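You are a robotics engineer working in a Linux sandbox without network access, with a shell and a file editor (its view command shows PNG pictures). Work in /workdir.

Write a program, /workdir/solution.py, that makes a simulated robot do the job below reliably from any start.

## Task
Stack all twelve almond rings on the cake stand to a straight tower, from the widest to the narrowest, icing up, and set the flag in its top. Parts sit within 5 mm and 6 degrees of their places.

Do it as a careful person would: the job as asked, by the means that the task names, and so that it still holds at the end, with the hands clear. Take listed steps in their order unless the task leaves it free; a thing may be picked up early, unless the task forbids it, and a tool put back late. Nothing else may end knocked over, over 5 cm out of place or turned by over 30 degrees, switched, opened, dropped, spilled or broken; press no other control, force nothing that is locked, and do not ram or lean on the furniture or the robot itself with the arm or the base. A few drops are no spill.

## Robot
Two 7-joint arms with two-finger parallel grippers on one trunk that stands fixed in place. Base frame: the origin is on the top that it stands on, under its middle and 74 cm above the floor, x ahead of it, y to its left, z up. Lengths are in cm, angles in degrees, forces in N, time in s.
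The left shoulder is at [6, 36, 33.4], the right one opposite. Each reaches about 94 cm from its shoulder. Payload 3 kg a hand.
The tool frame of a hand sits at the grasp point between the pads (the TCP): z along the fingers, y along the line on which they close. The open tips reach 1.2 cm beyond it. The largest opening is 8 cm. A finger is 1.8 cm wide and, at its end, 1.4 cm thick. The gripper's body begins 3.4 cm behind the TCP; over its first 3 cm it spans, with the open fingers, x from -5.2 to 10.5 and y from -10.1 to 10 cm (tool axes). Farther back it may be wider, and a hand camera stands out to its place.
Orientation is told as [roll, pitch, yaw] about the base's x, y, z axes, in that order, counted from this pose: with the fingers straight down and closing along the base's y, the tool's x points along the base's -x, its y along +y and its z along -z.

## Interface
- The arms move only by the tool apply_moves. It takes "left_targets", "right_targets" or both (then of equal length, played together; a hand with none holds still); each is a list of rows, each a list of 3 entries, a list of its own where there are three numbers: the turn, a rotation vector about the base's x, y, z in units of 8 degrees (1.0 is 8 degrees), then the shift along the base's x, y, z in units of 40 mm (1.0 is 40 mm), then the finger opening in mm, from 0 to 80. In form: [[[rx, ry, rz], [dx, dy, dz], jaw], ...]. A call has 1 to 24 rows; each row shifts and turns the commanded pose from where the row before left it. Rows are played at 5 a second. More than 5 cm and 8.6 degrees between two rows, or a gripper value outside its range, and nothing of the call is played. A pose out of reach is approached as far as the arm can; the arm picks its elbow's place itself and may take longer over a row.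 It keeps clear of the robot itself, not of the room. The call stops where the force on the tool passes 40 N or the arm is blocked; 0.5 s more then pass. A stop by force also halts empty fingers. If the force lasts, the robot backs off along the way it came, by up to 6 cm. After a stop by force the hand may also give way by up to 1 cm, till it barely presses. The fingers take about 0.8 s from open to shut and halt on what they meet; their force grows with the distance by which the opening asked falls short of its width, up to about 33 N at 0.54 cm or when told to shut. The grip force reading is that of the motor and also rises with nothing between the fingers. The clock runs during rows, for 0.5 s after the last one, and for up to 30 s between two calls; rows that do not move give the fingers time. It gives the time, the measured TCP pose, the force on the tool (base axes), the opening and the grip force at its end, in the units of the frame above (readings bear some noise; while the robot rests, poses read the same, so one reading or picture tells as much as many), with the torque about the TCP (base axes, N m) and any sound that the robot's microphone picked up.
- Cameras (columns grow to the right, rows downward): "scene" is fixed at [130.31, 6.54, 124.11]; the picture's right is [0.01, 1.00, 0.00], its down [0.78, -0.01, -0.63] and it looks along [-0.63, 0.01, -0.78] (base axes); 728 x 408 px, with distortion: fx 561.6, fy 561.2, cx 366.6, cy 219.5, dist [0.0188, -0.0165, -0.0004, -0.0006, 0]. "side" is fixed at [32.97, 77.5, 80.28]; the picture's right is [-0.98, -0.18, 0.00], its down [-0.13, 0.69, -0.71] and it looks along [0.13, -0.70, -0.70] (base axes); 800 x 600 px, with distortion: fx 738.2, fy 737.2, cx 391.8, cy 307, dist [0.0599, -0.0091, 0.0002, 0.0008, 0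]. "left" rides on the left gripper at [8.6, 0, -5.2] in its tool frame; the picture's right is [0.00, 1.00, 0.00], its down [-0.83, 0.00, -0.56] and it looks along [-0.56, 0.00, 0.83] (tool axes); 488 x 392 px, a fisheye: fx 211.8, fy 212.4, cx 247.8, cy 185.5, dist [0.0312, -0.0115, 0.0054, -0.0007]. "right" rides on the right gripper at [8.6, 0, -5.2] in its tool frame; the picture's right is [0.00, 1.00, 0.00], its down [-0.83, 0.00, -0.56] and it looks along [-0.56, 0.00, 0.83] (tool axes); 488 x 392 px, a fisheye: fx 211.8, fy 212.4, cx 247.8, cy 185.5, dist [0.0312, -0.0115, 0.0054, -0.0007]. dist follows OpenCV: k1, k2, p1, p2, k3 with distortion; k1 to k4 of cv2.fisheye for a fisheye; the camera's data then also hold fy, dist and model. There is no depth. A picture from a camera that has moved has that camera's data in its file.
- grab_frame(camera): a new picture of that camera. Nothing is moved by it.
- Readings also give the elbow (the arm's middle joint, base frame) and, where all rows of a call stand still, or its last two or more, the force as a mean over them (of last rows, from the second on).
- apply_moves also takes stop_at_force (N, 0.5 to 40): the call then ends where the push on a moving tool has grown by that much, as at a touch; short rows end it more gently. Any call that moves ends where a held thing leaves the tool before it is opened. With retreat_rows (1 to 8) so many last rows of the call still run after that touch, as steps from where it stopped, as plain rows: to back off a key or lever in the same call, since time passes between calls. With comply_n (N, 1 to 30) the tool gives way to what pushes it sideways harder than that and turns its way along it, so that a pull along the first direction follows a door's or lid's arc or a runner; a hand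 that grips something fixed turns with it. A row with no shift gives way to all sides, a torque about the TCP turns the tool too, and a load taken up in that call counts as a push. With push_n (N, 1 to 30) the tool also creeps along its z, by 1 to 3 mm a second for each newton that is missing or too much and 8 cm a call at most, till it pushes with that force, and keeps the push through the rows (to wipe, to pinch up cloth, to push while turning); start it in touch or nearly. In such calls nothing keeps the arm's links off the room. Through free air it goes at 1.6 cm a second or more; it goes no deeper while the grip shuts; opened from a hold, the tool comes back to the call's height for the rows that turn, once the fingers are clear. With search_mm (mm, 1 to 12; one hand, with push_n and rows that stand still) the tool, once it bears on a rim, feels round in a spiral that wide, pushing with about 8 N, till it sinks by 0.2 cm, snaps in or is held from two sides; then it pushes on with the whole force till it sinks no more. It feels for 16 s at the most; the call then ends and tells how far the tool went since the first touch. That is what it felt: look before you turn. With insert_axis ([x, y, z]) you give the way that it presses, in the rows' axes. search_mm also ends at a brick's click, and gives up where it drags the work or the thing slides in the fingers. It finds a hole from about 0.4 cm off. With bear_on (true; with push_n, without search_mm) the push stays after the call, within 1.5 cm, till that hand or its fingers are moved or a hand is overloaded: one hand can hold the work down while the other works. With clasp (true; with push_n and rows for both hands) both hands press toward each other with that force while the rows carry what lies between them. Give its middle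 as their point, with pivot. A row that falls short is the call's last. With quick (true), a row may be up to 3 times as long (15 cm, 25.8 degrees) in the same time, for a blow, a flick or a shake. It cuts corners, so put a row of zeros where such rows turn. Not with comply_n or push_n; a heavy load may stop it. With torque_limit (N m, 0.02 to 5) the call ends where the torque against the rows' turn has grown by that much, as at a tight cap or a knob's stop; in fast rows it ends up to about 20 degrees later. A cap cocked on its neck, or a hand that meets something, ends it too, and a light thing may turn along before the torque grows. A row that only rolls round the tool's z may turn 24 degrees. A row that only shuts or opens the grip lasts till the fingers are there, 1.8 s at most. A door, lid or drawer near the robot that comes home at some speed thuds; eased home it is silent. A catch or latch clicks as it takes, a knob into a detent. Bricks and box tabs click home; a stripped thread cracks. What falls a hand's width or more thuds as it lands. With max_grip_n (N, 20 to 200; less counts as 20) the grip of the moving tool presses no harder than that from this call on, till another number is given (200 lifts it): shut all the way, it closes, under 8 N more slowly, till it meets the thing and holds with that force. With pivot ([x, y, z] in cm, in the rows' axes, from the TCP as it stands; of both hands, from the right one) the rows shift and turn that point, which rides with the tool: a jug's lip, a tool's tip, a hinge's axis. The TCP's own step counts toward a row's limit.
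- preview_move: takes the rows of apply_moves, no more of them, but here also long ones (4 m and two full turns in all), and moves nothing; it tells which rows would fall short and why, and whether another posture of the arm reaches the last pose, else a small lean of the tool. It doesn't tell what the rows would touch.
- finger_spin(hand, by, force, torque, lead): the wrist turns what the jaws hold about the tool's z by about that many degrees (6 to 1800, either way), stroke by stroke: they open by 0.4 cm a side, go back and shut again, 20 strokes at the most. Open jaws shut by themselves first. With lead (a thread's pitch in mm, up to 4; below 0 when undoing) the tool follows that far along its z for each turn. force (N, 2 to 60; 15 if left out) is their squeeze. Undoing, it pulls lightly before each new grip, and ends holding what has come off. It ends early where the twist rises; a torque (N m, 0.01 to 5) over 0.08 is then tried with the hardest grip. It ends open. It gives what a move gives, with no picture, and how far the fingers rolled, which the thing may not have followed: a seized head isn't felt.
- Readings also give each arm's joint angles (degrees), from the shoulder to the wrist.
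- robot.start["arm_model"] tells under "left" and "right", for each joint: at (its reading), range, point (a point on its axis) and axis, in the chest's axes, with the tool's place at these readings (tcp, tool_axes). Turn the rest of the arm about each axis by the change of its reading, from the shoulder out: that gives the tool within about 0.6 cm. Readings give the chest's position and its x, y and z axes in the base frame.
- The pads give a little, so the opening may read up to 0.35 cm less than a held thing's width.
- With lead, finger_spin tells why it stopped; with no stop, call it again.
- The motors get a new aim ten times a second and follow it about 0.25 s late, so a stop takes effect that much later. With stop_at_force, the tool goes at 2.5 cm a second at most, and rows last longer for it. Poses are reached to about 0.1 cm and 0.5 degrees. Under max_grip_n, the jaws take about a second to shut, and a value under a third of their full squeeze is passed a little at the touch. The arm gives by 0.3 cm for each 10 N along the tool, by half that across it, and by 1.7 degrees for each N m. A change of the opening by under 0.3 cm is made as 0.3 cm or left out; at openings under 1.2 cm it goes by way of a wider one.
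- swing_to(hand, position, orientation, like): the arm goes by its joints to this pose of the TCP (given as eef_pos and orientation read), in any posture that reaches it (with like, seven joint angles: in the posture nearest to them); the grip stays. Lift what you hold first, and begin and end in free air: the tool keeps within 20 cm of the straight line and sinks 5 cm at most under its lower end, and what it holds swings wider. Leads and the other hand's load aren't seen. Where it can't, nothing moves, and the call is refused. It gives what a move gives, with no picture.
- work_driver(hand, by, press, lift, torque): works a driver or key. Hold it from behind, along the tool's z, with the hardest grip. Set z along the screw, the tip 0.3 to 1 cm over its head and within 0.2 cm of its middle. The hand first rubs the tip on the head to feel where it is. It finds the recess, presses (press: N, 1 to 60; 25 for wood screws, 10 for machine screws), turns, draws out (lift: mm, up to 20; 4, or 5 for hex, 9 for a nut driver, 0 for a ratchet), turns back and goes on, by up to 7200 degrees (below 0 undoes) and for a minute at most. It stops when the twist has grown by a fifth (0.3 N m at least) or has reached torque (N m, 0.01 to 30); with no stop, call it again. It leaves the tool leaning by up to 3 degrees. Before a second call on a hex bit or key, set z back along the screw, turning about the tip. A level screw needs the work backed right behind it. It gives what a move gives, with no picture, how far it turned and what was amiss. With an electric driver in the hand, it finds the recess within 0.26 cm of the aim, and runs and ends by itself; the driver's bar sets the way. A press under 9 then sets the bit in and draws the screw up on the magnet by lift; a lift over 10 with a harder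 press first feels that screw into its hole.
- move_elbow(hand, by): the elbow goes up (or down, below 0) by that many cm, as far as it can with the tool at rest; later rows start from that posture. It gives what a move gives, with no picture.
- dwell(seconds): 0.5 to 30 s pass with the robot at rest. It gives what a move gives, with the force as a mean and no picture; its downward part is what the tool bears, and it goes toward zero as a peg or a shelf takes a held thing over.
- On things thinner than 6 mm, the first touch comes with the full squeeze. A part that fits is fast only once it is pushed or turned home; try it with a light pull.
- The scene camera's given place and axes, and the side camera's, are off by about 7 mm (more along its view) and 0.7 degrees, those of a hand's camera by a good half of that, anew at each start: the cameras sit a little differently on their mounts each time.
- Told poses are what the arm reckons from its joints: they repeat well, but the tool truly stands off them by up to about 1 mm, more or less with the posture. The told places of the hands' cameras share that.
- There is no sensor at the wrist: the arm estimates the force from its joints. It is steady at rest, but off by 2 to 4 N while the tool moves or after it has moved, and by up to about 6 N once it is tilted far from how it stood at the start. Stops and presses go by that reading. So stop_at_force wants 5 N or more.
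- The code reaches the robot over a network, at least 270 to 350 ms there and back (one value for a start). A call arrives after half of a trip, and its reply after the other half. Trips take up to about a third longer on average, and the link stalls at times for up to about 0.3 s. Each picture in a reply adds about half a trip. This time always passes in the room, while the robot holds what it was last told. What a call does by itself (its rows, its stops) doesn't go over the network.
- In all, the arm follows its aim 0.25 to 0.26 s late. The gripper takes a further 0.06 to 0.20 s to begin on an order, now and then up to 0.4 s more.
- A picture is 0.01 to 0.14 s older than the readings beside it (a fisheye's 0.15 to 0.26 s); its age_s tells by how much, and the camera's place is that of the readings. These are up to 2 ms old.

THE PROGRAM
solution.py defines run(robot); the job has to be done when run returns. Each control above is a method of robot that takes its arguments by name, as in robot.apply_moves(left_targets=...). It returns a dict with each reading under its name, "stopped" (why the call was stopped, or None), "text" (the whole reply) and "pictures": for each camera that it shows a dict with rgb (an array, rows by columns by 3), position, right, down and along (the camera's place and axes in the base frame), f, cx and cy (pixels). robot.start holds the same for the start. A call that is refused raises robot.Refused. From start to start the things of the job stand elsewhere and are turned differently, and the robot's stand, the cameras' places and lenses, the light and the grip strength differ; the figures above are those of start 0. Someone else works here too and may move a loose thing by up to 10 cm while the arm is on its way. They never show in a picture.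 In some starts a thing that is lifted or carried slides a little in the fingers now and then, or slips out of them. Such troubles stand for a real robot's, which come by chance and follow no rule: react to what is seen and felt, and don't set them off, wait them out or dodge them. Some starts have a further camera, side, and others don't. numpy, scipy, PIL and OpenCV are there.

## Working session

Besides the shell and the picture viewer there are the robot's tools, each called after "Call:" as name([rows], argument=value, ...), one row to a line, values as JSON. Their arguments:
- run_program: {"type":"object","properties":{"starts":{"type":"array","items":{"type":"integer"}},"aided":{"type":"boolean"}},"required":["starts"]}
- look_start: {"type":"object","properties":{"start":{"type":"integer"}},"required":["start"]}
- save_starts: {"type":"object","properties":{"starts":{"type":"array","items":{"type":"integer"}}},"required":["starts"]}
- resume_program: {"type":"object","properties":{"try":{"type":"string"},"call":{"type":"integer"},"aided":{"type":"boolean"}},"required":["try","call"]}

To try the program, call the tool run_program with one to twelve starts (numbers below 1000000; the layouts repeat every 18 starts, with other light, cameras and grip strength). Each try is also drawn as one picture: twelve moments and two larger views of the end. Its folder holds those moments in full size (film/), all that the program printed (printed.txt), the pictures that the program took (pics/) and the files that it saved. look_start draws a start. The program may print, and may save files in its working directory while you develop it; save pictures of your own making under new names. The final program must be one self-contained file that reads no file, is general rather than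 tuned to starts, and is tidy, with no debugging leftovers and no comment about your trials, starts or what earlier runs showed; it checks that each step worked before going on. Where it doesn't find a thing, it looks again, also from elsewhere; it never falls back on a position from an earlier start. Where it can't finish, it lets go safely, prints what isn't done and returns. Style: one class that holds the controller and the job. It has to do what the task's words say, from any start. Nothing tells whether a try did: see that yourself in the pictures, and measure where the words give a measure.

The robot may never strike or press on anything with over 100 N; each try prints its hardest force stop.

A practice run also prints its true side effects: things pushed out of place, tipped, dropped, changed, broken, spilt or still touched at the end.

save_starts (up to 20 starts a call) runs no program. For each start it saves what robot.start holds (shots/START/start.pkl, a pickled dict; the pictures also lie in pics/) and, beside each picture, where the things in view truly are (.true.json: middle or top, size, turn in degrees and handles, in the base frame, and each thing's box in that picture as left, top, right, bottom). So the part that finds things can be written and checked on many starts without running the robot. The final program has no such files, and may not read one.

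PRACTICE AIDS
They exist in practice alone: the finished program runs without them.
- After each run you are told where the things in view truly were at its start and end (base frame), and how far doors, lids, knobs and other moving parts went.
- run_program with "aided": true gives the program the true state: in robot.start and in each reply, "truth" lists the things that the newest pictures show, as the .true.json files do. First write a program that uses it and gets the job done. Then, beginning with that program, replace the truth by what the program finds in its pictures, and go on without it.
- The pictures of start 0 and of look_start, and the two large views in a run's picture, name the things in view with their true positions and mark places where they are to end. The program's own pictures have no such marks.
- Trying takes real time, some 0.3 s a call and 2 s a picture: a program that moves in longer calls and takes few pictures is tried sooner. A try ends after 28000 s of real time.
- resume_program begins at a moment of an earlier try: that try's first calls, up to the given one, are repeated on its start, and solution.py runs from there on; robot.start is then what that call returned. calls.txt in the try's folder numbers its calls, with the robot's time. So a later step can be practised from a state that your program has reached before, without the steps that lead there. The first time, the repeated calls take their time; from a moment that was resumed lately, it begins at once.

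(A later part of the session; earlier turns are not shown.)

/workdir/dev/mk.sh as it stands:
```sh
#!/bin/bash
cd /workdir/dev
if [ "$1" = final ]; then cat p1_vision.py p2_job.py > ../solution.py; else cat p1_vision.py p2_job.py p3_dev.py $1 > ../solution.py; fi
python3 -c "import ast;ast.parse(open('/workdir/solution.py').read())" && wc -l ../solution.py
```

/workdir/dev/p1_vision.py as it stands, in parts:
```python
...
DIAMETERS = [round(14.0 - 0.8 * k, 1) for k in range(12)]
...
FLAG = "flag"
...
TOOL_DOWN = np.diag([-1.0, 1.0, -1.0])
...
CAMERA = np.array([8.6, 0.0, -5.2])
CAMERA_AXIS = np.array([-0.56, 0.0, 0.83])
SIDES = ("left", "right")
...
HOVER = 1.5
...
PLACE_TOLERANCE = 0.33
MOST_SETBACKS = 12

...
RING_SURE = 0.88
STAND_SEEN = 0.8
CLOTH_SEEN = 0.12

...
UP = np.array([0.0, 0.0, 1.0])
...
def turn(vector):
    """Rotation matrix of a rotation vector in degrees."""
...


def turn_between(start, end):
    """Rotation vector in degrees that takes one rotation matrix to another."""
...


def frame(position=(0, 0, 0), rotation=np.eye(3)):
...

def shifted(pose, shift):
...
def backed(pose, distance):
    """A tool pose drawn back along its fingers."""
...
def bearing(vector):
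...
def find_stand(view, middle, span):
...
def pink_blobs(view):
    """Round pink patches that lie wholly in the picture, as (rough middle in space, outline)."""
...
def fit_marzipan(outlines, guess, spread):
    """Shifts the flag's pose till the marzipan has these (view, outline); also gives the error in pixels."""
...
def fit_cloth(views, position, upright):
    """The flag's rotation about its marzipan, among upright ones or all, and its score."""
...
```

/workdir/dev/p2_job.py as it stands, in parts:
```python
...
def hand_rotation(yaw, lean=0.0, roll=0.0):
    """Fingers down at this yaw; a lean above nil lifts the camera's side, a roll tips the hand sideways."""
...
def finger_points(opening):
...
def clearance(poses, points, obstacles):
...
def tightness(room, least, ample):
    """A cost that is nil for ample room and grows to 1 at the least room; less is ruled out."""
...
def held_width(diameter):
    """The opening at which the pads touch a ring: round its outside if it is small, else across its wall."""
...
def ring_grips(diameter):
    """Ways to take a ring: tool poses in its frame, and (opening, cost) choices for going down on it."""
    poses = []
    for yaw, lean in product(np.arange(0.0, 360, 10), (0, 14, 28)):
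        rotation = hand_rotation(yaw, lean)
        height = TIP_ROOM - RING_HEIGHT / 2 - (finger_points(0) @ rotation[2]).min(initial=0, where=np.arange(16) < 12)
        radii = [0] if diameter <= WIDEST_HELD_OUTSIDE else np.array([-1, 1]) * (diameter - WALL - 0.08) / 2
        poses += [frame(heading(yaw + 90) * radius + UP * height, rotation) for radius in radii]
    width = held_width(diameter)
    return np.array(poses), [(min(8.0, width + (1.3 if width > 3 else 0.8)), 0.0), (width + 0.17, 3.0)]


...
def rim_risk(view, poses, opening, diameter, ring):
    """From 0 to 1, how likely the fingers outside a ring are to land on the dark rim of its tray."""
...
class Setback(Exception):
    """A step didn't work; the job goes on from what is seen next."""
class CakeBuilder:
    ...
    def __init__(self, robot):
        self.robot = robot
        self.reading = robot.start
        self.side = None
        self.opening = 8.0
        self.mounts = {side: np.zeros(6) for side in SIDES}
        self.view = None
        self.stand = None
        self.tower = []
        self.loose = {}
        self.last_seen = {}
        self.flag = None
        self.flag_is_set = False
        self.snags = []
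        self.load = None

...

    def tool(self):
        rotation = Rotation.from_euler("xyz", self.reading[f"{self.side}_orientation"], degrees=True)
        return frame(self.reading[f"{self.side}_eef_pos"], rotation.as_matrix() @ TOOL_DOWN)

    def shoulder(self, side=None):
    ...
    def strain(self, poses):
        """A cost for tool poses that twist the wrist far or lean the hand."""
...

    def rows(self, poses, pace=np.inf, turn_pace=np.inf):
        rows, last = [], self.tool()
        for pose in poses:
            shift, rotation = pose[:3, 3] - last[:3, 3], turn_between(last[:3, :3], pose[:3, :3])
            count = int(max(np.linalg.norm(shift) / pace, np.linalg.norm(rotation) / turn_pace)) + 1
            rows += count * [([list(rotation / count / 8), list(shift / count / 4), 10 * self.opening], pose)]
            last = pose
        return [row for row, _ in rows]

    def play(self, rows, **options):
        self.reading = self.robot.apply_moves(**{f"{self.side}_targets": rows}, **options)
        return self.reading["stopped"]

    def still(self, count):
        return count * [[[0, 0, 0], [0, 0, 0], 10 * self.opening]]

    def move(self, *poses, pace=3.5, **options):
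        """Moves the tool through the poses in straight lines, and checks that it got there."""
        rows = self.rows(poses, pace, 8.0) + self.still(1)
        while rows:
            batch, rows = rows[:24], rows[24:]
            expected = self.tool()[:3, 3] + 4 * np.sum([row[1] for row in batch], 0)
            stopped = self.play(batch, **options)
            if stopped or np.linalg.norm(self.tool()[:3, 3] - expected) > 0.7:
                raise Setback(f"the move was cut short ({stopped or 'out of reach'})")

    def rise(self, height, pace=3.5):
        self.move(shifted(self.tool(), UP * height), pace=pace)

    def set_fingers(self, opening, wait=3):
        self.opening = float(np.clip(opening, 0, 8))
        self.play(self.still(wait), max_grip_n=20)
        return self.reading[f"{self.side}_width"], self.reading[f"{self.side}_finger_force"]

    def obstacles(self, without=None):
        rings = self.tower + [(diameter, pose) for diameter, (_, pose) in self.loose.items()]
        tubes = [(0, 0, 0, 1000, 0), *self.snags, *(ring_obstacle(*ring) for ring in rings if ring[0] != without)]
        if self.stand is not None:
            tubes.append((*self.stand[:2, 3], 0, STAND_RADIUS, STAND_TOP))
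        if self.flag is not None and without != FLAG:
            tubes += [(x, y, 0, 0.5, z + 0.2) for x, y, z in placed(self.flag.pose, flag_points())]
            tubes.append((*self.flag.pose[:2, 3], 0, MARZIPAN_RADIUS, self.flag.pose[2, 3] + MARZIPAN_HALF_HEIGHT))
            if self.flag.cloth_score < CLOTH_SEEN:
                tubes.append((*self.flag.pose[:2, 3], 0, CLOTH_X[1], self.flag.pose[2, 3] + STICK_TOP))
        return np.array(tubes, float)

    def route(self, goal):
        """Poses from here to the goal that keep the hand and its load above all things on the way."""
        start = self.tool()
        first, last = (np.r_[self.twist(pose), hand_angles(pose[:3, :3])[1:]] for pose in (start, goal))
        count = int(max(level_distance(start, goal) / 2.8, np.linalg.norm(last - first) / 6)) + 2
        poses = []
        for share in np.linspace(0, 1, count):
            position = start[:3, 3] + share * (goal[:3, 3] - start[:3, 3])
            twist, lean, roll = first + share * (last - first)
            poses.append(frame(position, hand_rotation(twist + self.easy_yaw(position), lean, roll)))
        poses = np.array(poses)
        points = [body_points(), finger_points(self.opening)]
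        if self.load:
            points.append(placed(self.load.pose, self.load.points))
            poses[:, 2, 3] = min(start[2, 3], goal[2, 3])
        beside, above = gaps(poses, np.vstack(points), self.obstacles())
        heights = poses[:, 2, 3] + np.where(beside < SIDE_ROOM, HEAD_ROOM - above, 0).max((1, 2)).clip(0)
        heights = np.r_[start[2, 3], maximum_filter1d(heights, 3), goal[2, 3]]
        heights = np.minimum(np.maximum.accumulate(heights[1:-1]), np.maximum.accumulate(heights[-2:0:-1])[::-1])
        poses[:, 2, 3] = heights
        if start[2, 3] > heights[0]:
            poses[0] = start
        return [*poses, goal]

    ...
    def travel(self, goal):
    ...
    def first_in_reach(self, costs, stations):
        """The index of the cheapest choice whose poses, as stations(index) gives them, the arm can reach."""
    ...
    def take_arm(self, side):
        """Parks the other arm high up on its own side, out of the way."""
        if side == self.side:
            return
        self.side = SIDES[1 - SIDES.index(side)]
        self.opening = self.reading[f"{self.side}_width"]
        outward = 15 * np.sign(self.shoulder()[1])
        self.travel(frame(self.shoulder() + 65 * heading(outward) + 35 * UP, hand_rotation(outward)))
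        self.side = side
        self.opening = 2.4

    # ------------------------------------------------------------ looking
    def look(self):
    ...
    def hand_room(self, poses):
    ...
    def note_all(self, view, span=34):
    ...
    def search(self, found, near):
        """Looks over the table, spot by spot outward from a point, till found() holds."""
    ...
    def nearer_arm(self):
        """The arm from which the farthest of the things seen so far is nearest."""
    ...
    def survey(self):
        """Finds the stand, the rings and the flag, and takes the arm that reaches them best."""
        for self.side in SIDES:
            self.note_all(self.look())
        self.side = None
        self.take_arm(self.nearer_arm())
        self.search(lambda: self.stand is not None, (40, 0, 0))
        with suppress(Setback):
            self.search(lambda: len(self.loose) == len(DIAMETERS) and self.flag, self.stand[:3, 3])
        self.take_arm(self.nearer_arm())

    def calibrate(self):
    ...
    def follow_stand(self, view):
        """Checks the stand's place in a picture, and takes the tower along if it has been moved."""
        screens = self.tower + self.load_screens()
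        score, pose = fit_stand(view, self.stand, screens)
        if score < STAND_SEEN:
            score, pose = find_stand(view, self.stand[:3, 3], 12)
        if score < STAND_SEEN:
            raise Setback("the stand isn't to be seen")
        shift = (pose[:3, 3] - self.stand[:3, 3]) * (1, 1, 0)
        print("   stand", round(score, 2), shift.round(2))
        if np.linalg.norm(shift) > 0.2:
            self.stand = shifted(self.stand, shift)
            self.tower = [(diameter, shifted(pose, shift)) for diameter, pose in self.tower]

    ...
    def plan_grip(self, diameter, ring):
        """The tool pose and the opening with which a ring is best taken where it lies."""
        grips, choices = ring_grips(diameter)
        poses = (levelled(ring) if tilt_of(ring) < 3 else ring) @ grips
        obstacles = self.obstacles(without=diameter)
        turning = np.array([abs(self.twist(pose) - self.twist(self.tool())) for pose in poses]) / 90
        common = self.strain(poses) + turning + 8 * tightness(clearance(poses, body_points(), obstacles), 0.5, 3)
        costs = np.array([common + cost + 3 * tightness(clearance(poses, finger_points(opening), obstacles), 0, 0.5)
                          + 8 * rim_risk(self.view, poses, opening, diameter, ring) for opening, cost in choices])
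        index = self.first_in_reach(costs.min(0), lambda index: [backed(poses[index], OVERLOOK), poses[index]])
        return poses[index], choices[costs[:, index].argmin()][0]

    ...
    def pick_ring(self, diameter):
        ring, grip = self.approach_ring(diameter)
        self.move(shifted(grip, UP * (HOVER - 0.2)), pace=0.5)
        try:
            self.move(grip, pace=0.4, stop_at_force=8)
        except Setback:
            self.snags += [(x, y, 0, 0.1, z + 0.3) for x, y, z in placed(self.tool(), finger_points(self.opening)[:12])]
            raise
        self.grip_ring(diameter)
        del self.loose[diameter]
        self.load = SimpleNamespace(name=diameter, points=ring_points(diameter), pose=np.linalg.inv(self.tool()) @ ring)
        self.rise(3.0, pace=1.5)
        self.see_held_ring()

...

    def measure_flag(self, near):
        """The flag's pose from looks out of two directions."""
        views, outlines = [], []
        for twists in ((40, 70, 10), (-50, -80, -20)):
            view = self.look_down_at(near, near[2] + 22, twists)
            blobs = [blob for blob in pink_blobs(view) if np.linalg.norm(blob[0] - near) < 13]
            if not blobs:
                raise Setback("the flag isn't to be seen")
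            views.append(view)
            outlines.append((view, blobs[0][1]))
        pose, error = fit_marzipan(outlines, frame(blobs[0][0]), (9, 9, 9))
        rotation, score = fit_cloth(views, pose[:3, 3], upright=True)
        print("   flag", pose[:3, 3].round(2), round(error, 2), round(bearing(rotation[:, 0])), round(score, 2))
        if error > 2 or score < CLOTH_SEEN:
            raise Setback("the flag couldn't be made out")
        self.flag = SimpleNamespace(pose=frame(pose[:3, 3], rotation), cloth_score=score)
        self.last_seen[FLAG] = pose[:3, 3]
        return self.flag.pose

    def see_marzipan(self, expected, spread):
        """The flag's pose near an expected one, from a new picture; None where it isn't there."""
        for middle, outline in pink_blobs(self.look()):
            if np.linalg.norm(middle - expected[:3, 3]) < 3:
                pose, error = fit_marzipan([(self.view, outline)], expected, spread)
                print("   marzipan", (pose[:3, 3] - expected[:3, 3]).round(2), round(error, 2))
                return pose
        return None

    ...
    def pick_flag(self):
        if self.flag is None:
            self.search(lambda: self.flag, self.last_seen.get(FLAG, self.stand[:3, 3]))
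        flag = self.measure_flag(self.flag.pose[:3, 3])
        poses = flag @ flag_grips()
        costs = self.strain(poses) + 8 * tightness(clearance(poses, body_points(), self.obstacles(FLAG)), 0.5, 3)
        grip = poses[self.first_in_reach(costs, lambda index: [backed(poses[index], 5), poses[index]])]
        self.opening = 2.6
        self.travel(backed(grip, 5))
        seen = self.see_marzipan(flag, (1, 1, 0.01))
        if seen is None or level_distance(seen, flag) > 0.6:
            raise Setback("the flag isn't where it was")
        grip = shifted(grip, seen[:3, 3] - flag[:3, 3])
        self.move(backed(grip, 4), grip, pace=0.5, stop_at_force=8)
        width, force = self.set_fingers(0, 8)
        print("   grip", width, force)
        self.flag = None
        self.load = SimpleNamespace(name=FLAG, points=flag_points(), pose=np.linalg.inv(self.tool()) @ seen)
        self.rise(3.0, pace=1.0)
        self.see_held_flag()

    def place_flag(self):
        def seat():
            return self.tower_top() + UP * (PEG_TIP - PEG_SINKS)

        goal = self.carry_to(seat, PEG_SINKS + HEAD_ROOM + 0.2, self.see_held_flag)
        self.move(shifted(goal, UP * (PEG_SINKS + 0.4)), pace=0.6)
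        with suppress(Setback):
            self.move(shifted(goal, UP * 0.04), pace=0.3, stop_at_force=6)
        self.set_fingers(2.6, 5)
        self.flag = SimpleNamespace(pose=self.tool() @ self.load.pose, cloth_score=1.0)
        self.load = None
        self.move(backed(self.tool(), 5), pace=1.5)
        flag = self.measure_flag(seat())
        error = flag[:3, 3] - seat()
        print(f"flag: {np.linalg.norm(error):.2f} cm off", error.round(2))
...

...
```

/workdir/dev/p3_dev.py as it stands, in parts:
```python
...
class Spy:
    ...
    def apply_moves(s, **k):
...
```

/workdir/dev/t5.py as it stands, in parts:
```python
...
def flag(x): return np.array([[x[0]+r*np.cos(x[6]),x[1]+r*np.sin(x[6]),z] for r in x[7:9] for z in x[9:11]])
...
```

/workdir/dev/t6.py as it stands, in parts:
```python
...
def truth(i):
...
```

View /workdir/my/f9.png

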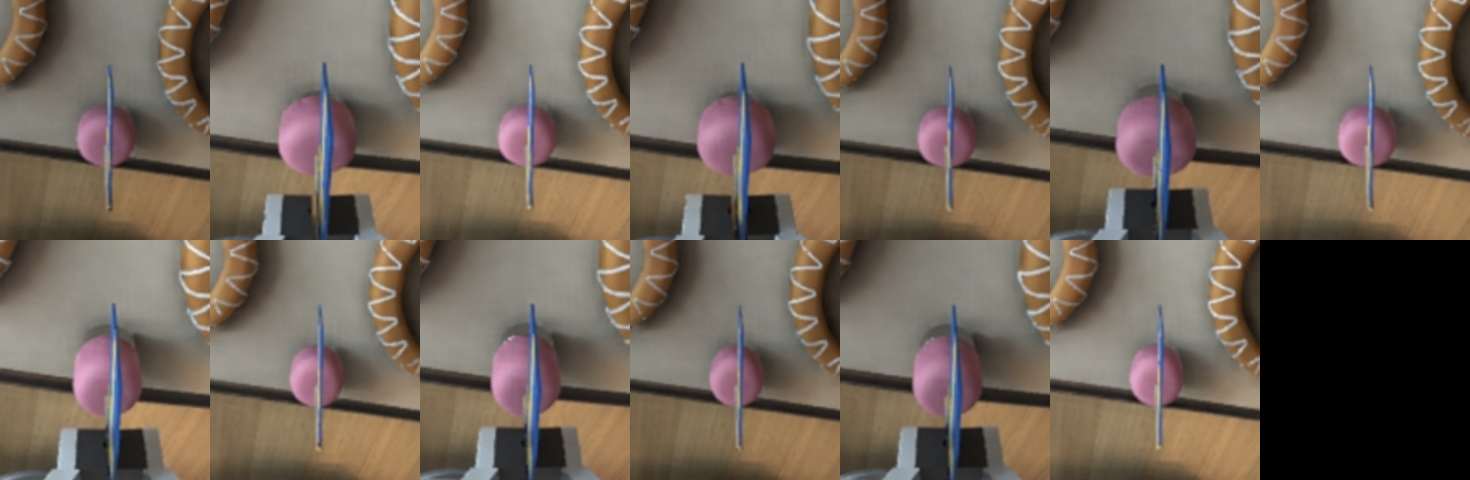

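```bash
cd /workdir/dev; python3 - <<'EOF'
import re
s=open('p2_job.py').read()
def rep(a,b,n=1):
    global s
    assert s.count(a)>=1,a
    s=s.replace(a,b)
rep('''        self.side = None
        self.opening = 8.0
''','''        self.side = None
        self.aim = None
        self.opening = None
''')
rep('''    def tool(self):
        rotation = Rotation.from_euler("xyz", self.reading[f"{self.side}_orientation"], degrees=True)
        return frame(self.reading[f"{self.side}_eef_pos"], rotation.as_matrix() @ TOOL_DOWN)
''','''    def use(self, side):
        self.side = side
        self.aim, self.opening = self.tool(), self.read("width")

    def read(self, name):
        return self.reading[f"{self.side}_{name}"]

    def tool(self):
        rotation = Rotation.from_euler("xyz", self.read("orientation"), degrees=True)
        return frame(self.read("eef_pos"), rotation.as_matrix() @ TOOL_DOWN)
''')
a=s.index('    def rows(self'); b=s.index('    def obstacles(self')
s=s[:a]+'''    def rows(self, poses, pace=np.inf, turn_pace=np.inf):
        rows, last = [], self.aim
        for pose in poses:
            shift, rotation = pose[:3, 3] - last[:3, 3], turn_between(last[:3, :3], pose[:3, :3])
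            count = int(max(np.linalg.norm(shift) / pace, np.linalg.norm(rotation) / turn_pace)) + 1
            rows += count * [[list(rotation / count / 8), list(shift / count / 4), 10 * self.opening]]
            last = pose
        return rows

    def still(self, count):
        return count * [[[0, 0, 0], [0, 0, 0], 10 * self.opening]]

    def play(self, rows, **options):
        """Plays rows and checks that the tool followed. The aim is kept within the arm's own play of the tool."""
        position, rotation = self.aim[:3, 3], self.aim[:3, :3]
        for row in rows:
            position, rotation = position + 4 * np.array(row[1]), turn(8 * np.array(row[0])) @ rotation
        self.reading = self.robot.apply_moves(**{f"{self.side}_targets": rows}, **options)
        tool = self.tool()
        lag, turn_lag = position - tool[:3, 3], turn_between(tool[:3, :3], rotation)
        self.aim = frame(tool[:3, 3] + lag.clip(-0.06, 0.06), turn(turn_lag.clip(-0.3, 0.3)) @ tool[:3, :3])
        if self.reading["stopped"] or np.linalg.norm(lag) > 0.7:
            raise Setback(f"the move was cut short ({self.reading['stopped'] or 'out of reach'})")

    def move(self, *poses, pace=3.5, **options):
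        """Moves the tool through the poses in straight lines."""
        rows = self.rows(poses, pace, 8.0) + self.still(1)
        for first in range(0, len(rows), 24):
            self.play(rows[first:first + 24], **options)

    def rise(self, height, pace=3.5):
        self.move(shifted(self.aim, UP * height), pace=pace)

    def set_fingers(self, opening, wait=3):
        self.opening = float(np.clip(opening, 0, 8))
        self.play(self.still(wait), max_grip_n=20)
        return self.read("width"), self.read("finger_force")

'''+s[b:]
rep('''        start = self.tool()
        first, last''','''        start = self.aim
        first, last''')
rep('''        if side == self.side:
            return
        self.side = SIDES[1 - SIDES.index(side)]
        self.opening = self.reading[f"{self.side}_width"]
''','''        self.use(SIDES[1 - SIDES.index(side)])
''')
rep('''        self.side = side
        self.opening = 2.4
''','''        self.use(side)
        self.opening = 2.4
''')
rep('''        for self.side in SIDES:
            self.note_all(self.look())
        self.side = None
''','''        for side in SIDES:
            self.use(side)
            self.note_all(self.look())
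''')
rep('''            self.search(lambda: len(self.loose) == len(DIAMETERS) and self.flag, self.stand[:3, 3])
        self.take_arm(self.nearer_arm())
''','''            self.search(lambda: DIAMETERS[0] in self.loose and self.flag, self.stand[:3, 3])
        if self.nearer_arm() != self.side:
            self.take_arm(self.nearer_arm())
''')
s=re.sub(r'self\.reading\[f"\{self\.side\}_(width|finger_force)"\]',r'self.read("\1")',s)
rep('''        if score < STAND_SEEN:
            score, pose = find_stand(view, self.stand[:3, 3], 12)
        if score < STAND_SEEN:
            raise''','''        if score < STAND_FOLLOWED:
            score, pose = find_stand(view, self.stand[:3, 3], 12)
        if score < STAND_FOLLOWED:
            raise''')
# entry between close rings
rep('''    return np.array(poses), [(min(8.0, width + (1.3 if width > 3 else 0.8)), 0.0), (width + 0.17, 3.0)]
''','''    return np.array(poses), [(min(8.0, width + (1.3 if width > 3 else 0.8)), 0.1, 0.0), (width + 0.17, -0.2, 3.0)]
''')
rep('''3 * tightness(clearance(poses, finger_points(opening), obstacles), 0, 0.5)
                          + 8 * rim_risk(self.view, poses, opening, diameter, ring) for opening, cost in choices])''',
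'''3 * tightness(clearance(poses, finger_points(opening), obstacles), least, 0.5)
                          + 8 * rim_risk(self.view, poses, opening, diameter, ring) for opening, least, cost in choices])''')
rep('''        self.move(shifted(grip, UP * (HOVER - 0.2)), pace=0.5)
        try:
''','''        try:
            if self.opening < held_width(diameter) + 0.4:
                self.move(shifted(grip, UP * 0.85), pace=0.3, stop_at_force=8)
                self.set_fingers(held_width(diameter) + 1.2)
                self.set_fingers(held_width(diameter) + 0.6, 2)
''')
# flag views
a=s.index('    def measure_flag'); b=s.index('    def see_marzipan')
s=s[:a]+'''    def look_at(self, point, yaws, distance=20):
        """Takes a slanting picture of a point, at the first of these yaws that is clear and in reach."""
        rotations = [hand_rotation(yaw, lean) for lean in (0, 15) for yaw in yaws]
        poses = np.array([frame(point - rotation @ (distance * CAMERA_AXIS + CAMERA), rotation) for rotation in rotations])
        costs = 0.2 * np.arange(len(poses)) + self.strain(poses) + 5 * tightness(self.hand_room(poses), 1.5, 3)
        self.travel(poses[self.first_in_reach(costs, lambda index: [poses[index]])])
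        return self.look()

    def measure_flag(self, near):
        """The flag's pose from looks out of two directions."""
        views, outlines = [], []
        along = bearing(near[:3, 0])
        for angle in (50, 130):
            view = self.look_at(near[:3, 3] + 2 * UP, along + angle + np.array([0, 180, 20, 200, -20, 160]))
            blobs = [blob for blob in pink_blobs(view) if np.linalg.norm(blob[0] - near[:3, 3]) < 13]
            if not blobs:
                raise Setback("the flag isn't to be seen")
            views.append(view)
            outlines.append((view, blobs[0][1]))
        pose, error = fit_marzipan(outlines, frame(blobs[0][0]), (9, 9, 9))
        rotation, score = fit_cloth(views, pose[:3, 3], upright=True)
        print("   flag", pose[:3, 3].round(2), round(error, 2), round(bearing(rotation[:, 0])), round(score, 2))
        if error > 2 or score < CLOTH_SEEN:
            raise Setback("the flag couldn't be made out")
        self.flag = SimpleNamespace(pose=frame(pose[:3, 3], rotation), cloth_score=score)
        self.last_seen[FLAG] = pose[:3, 3]
        return self.flag.pose

'''+s[b:]
rep('self.measure_flag(self.flag.pose[:3, 3])','self.measure_flag(self.flag.pose)')
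rep('self.measure_flag(seat())','self.measure_flag(self.flag.pose)')
rep('self.move(backed(self.tool(), 5), pace=1.5)','self.move(backed(self.aim, 5), pace=1.5)')
open('p2_job.py','w').write(s)
s=open('p1_vision.py').read()
rep('STAND_SEEN = 0.8\n','STAND_SEEN = 0.85\nSTAND_FOLLOWED = 0.65\n')
rep('MOST_SETBACKS = 12','MOST_SETBACKS = 6')
open('p1_vision.py','w').write(s)
EOF
cat >> p3_dev.py <<'EOF'
def _note(s, o):
    for t in o.get('truth', []) or []:
        k = round(t['size'][0], 1); old = s.truth.get(k)
        if old and (np.abs(np.subtract(old['centre'], t['centre'])).max() > 0.25 or abs(old.get('tilt', 0) - t.get('tilt', 0)) > 2):
            print('      TRUE', k, old['centre'], '->', t['centre'], 'tilt', t.get('tilt'), 'yaw', t['yaw'])
        s.truth[k] = t
Spy.note = _note
EOF
./mk.sh
```

```text
1217 ../solution.py
```

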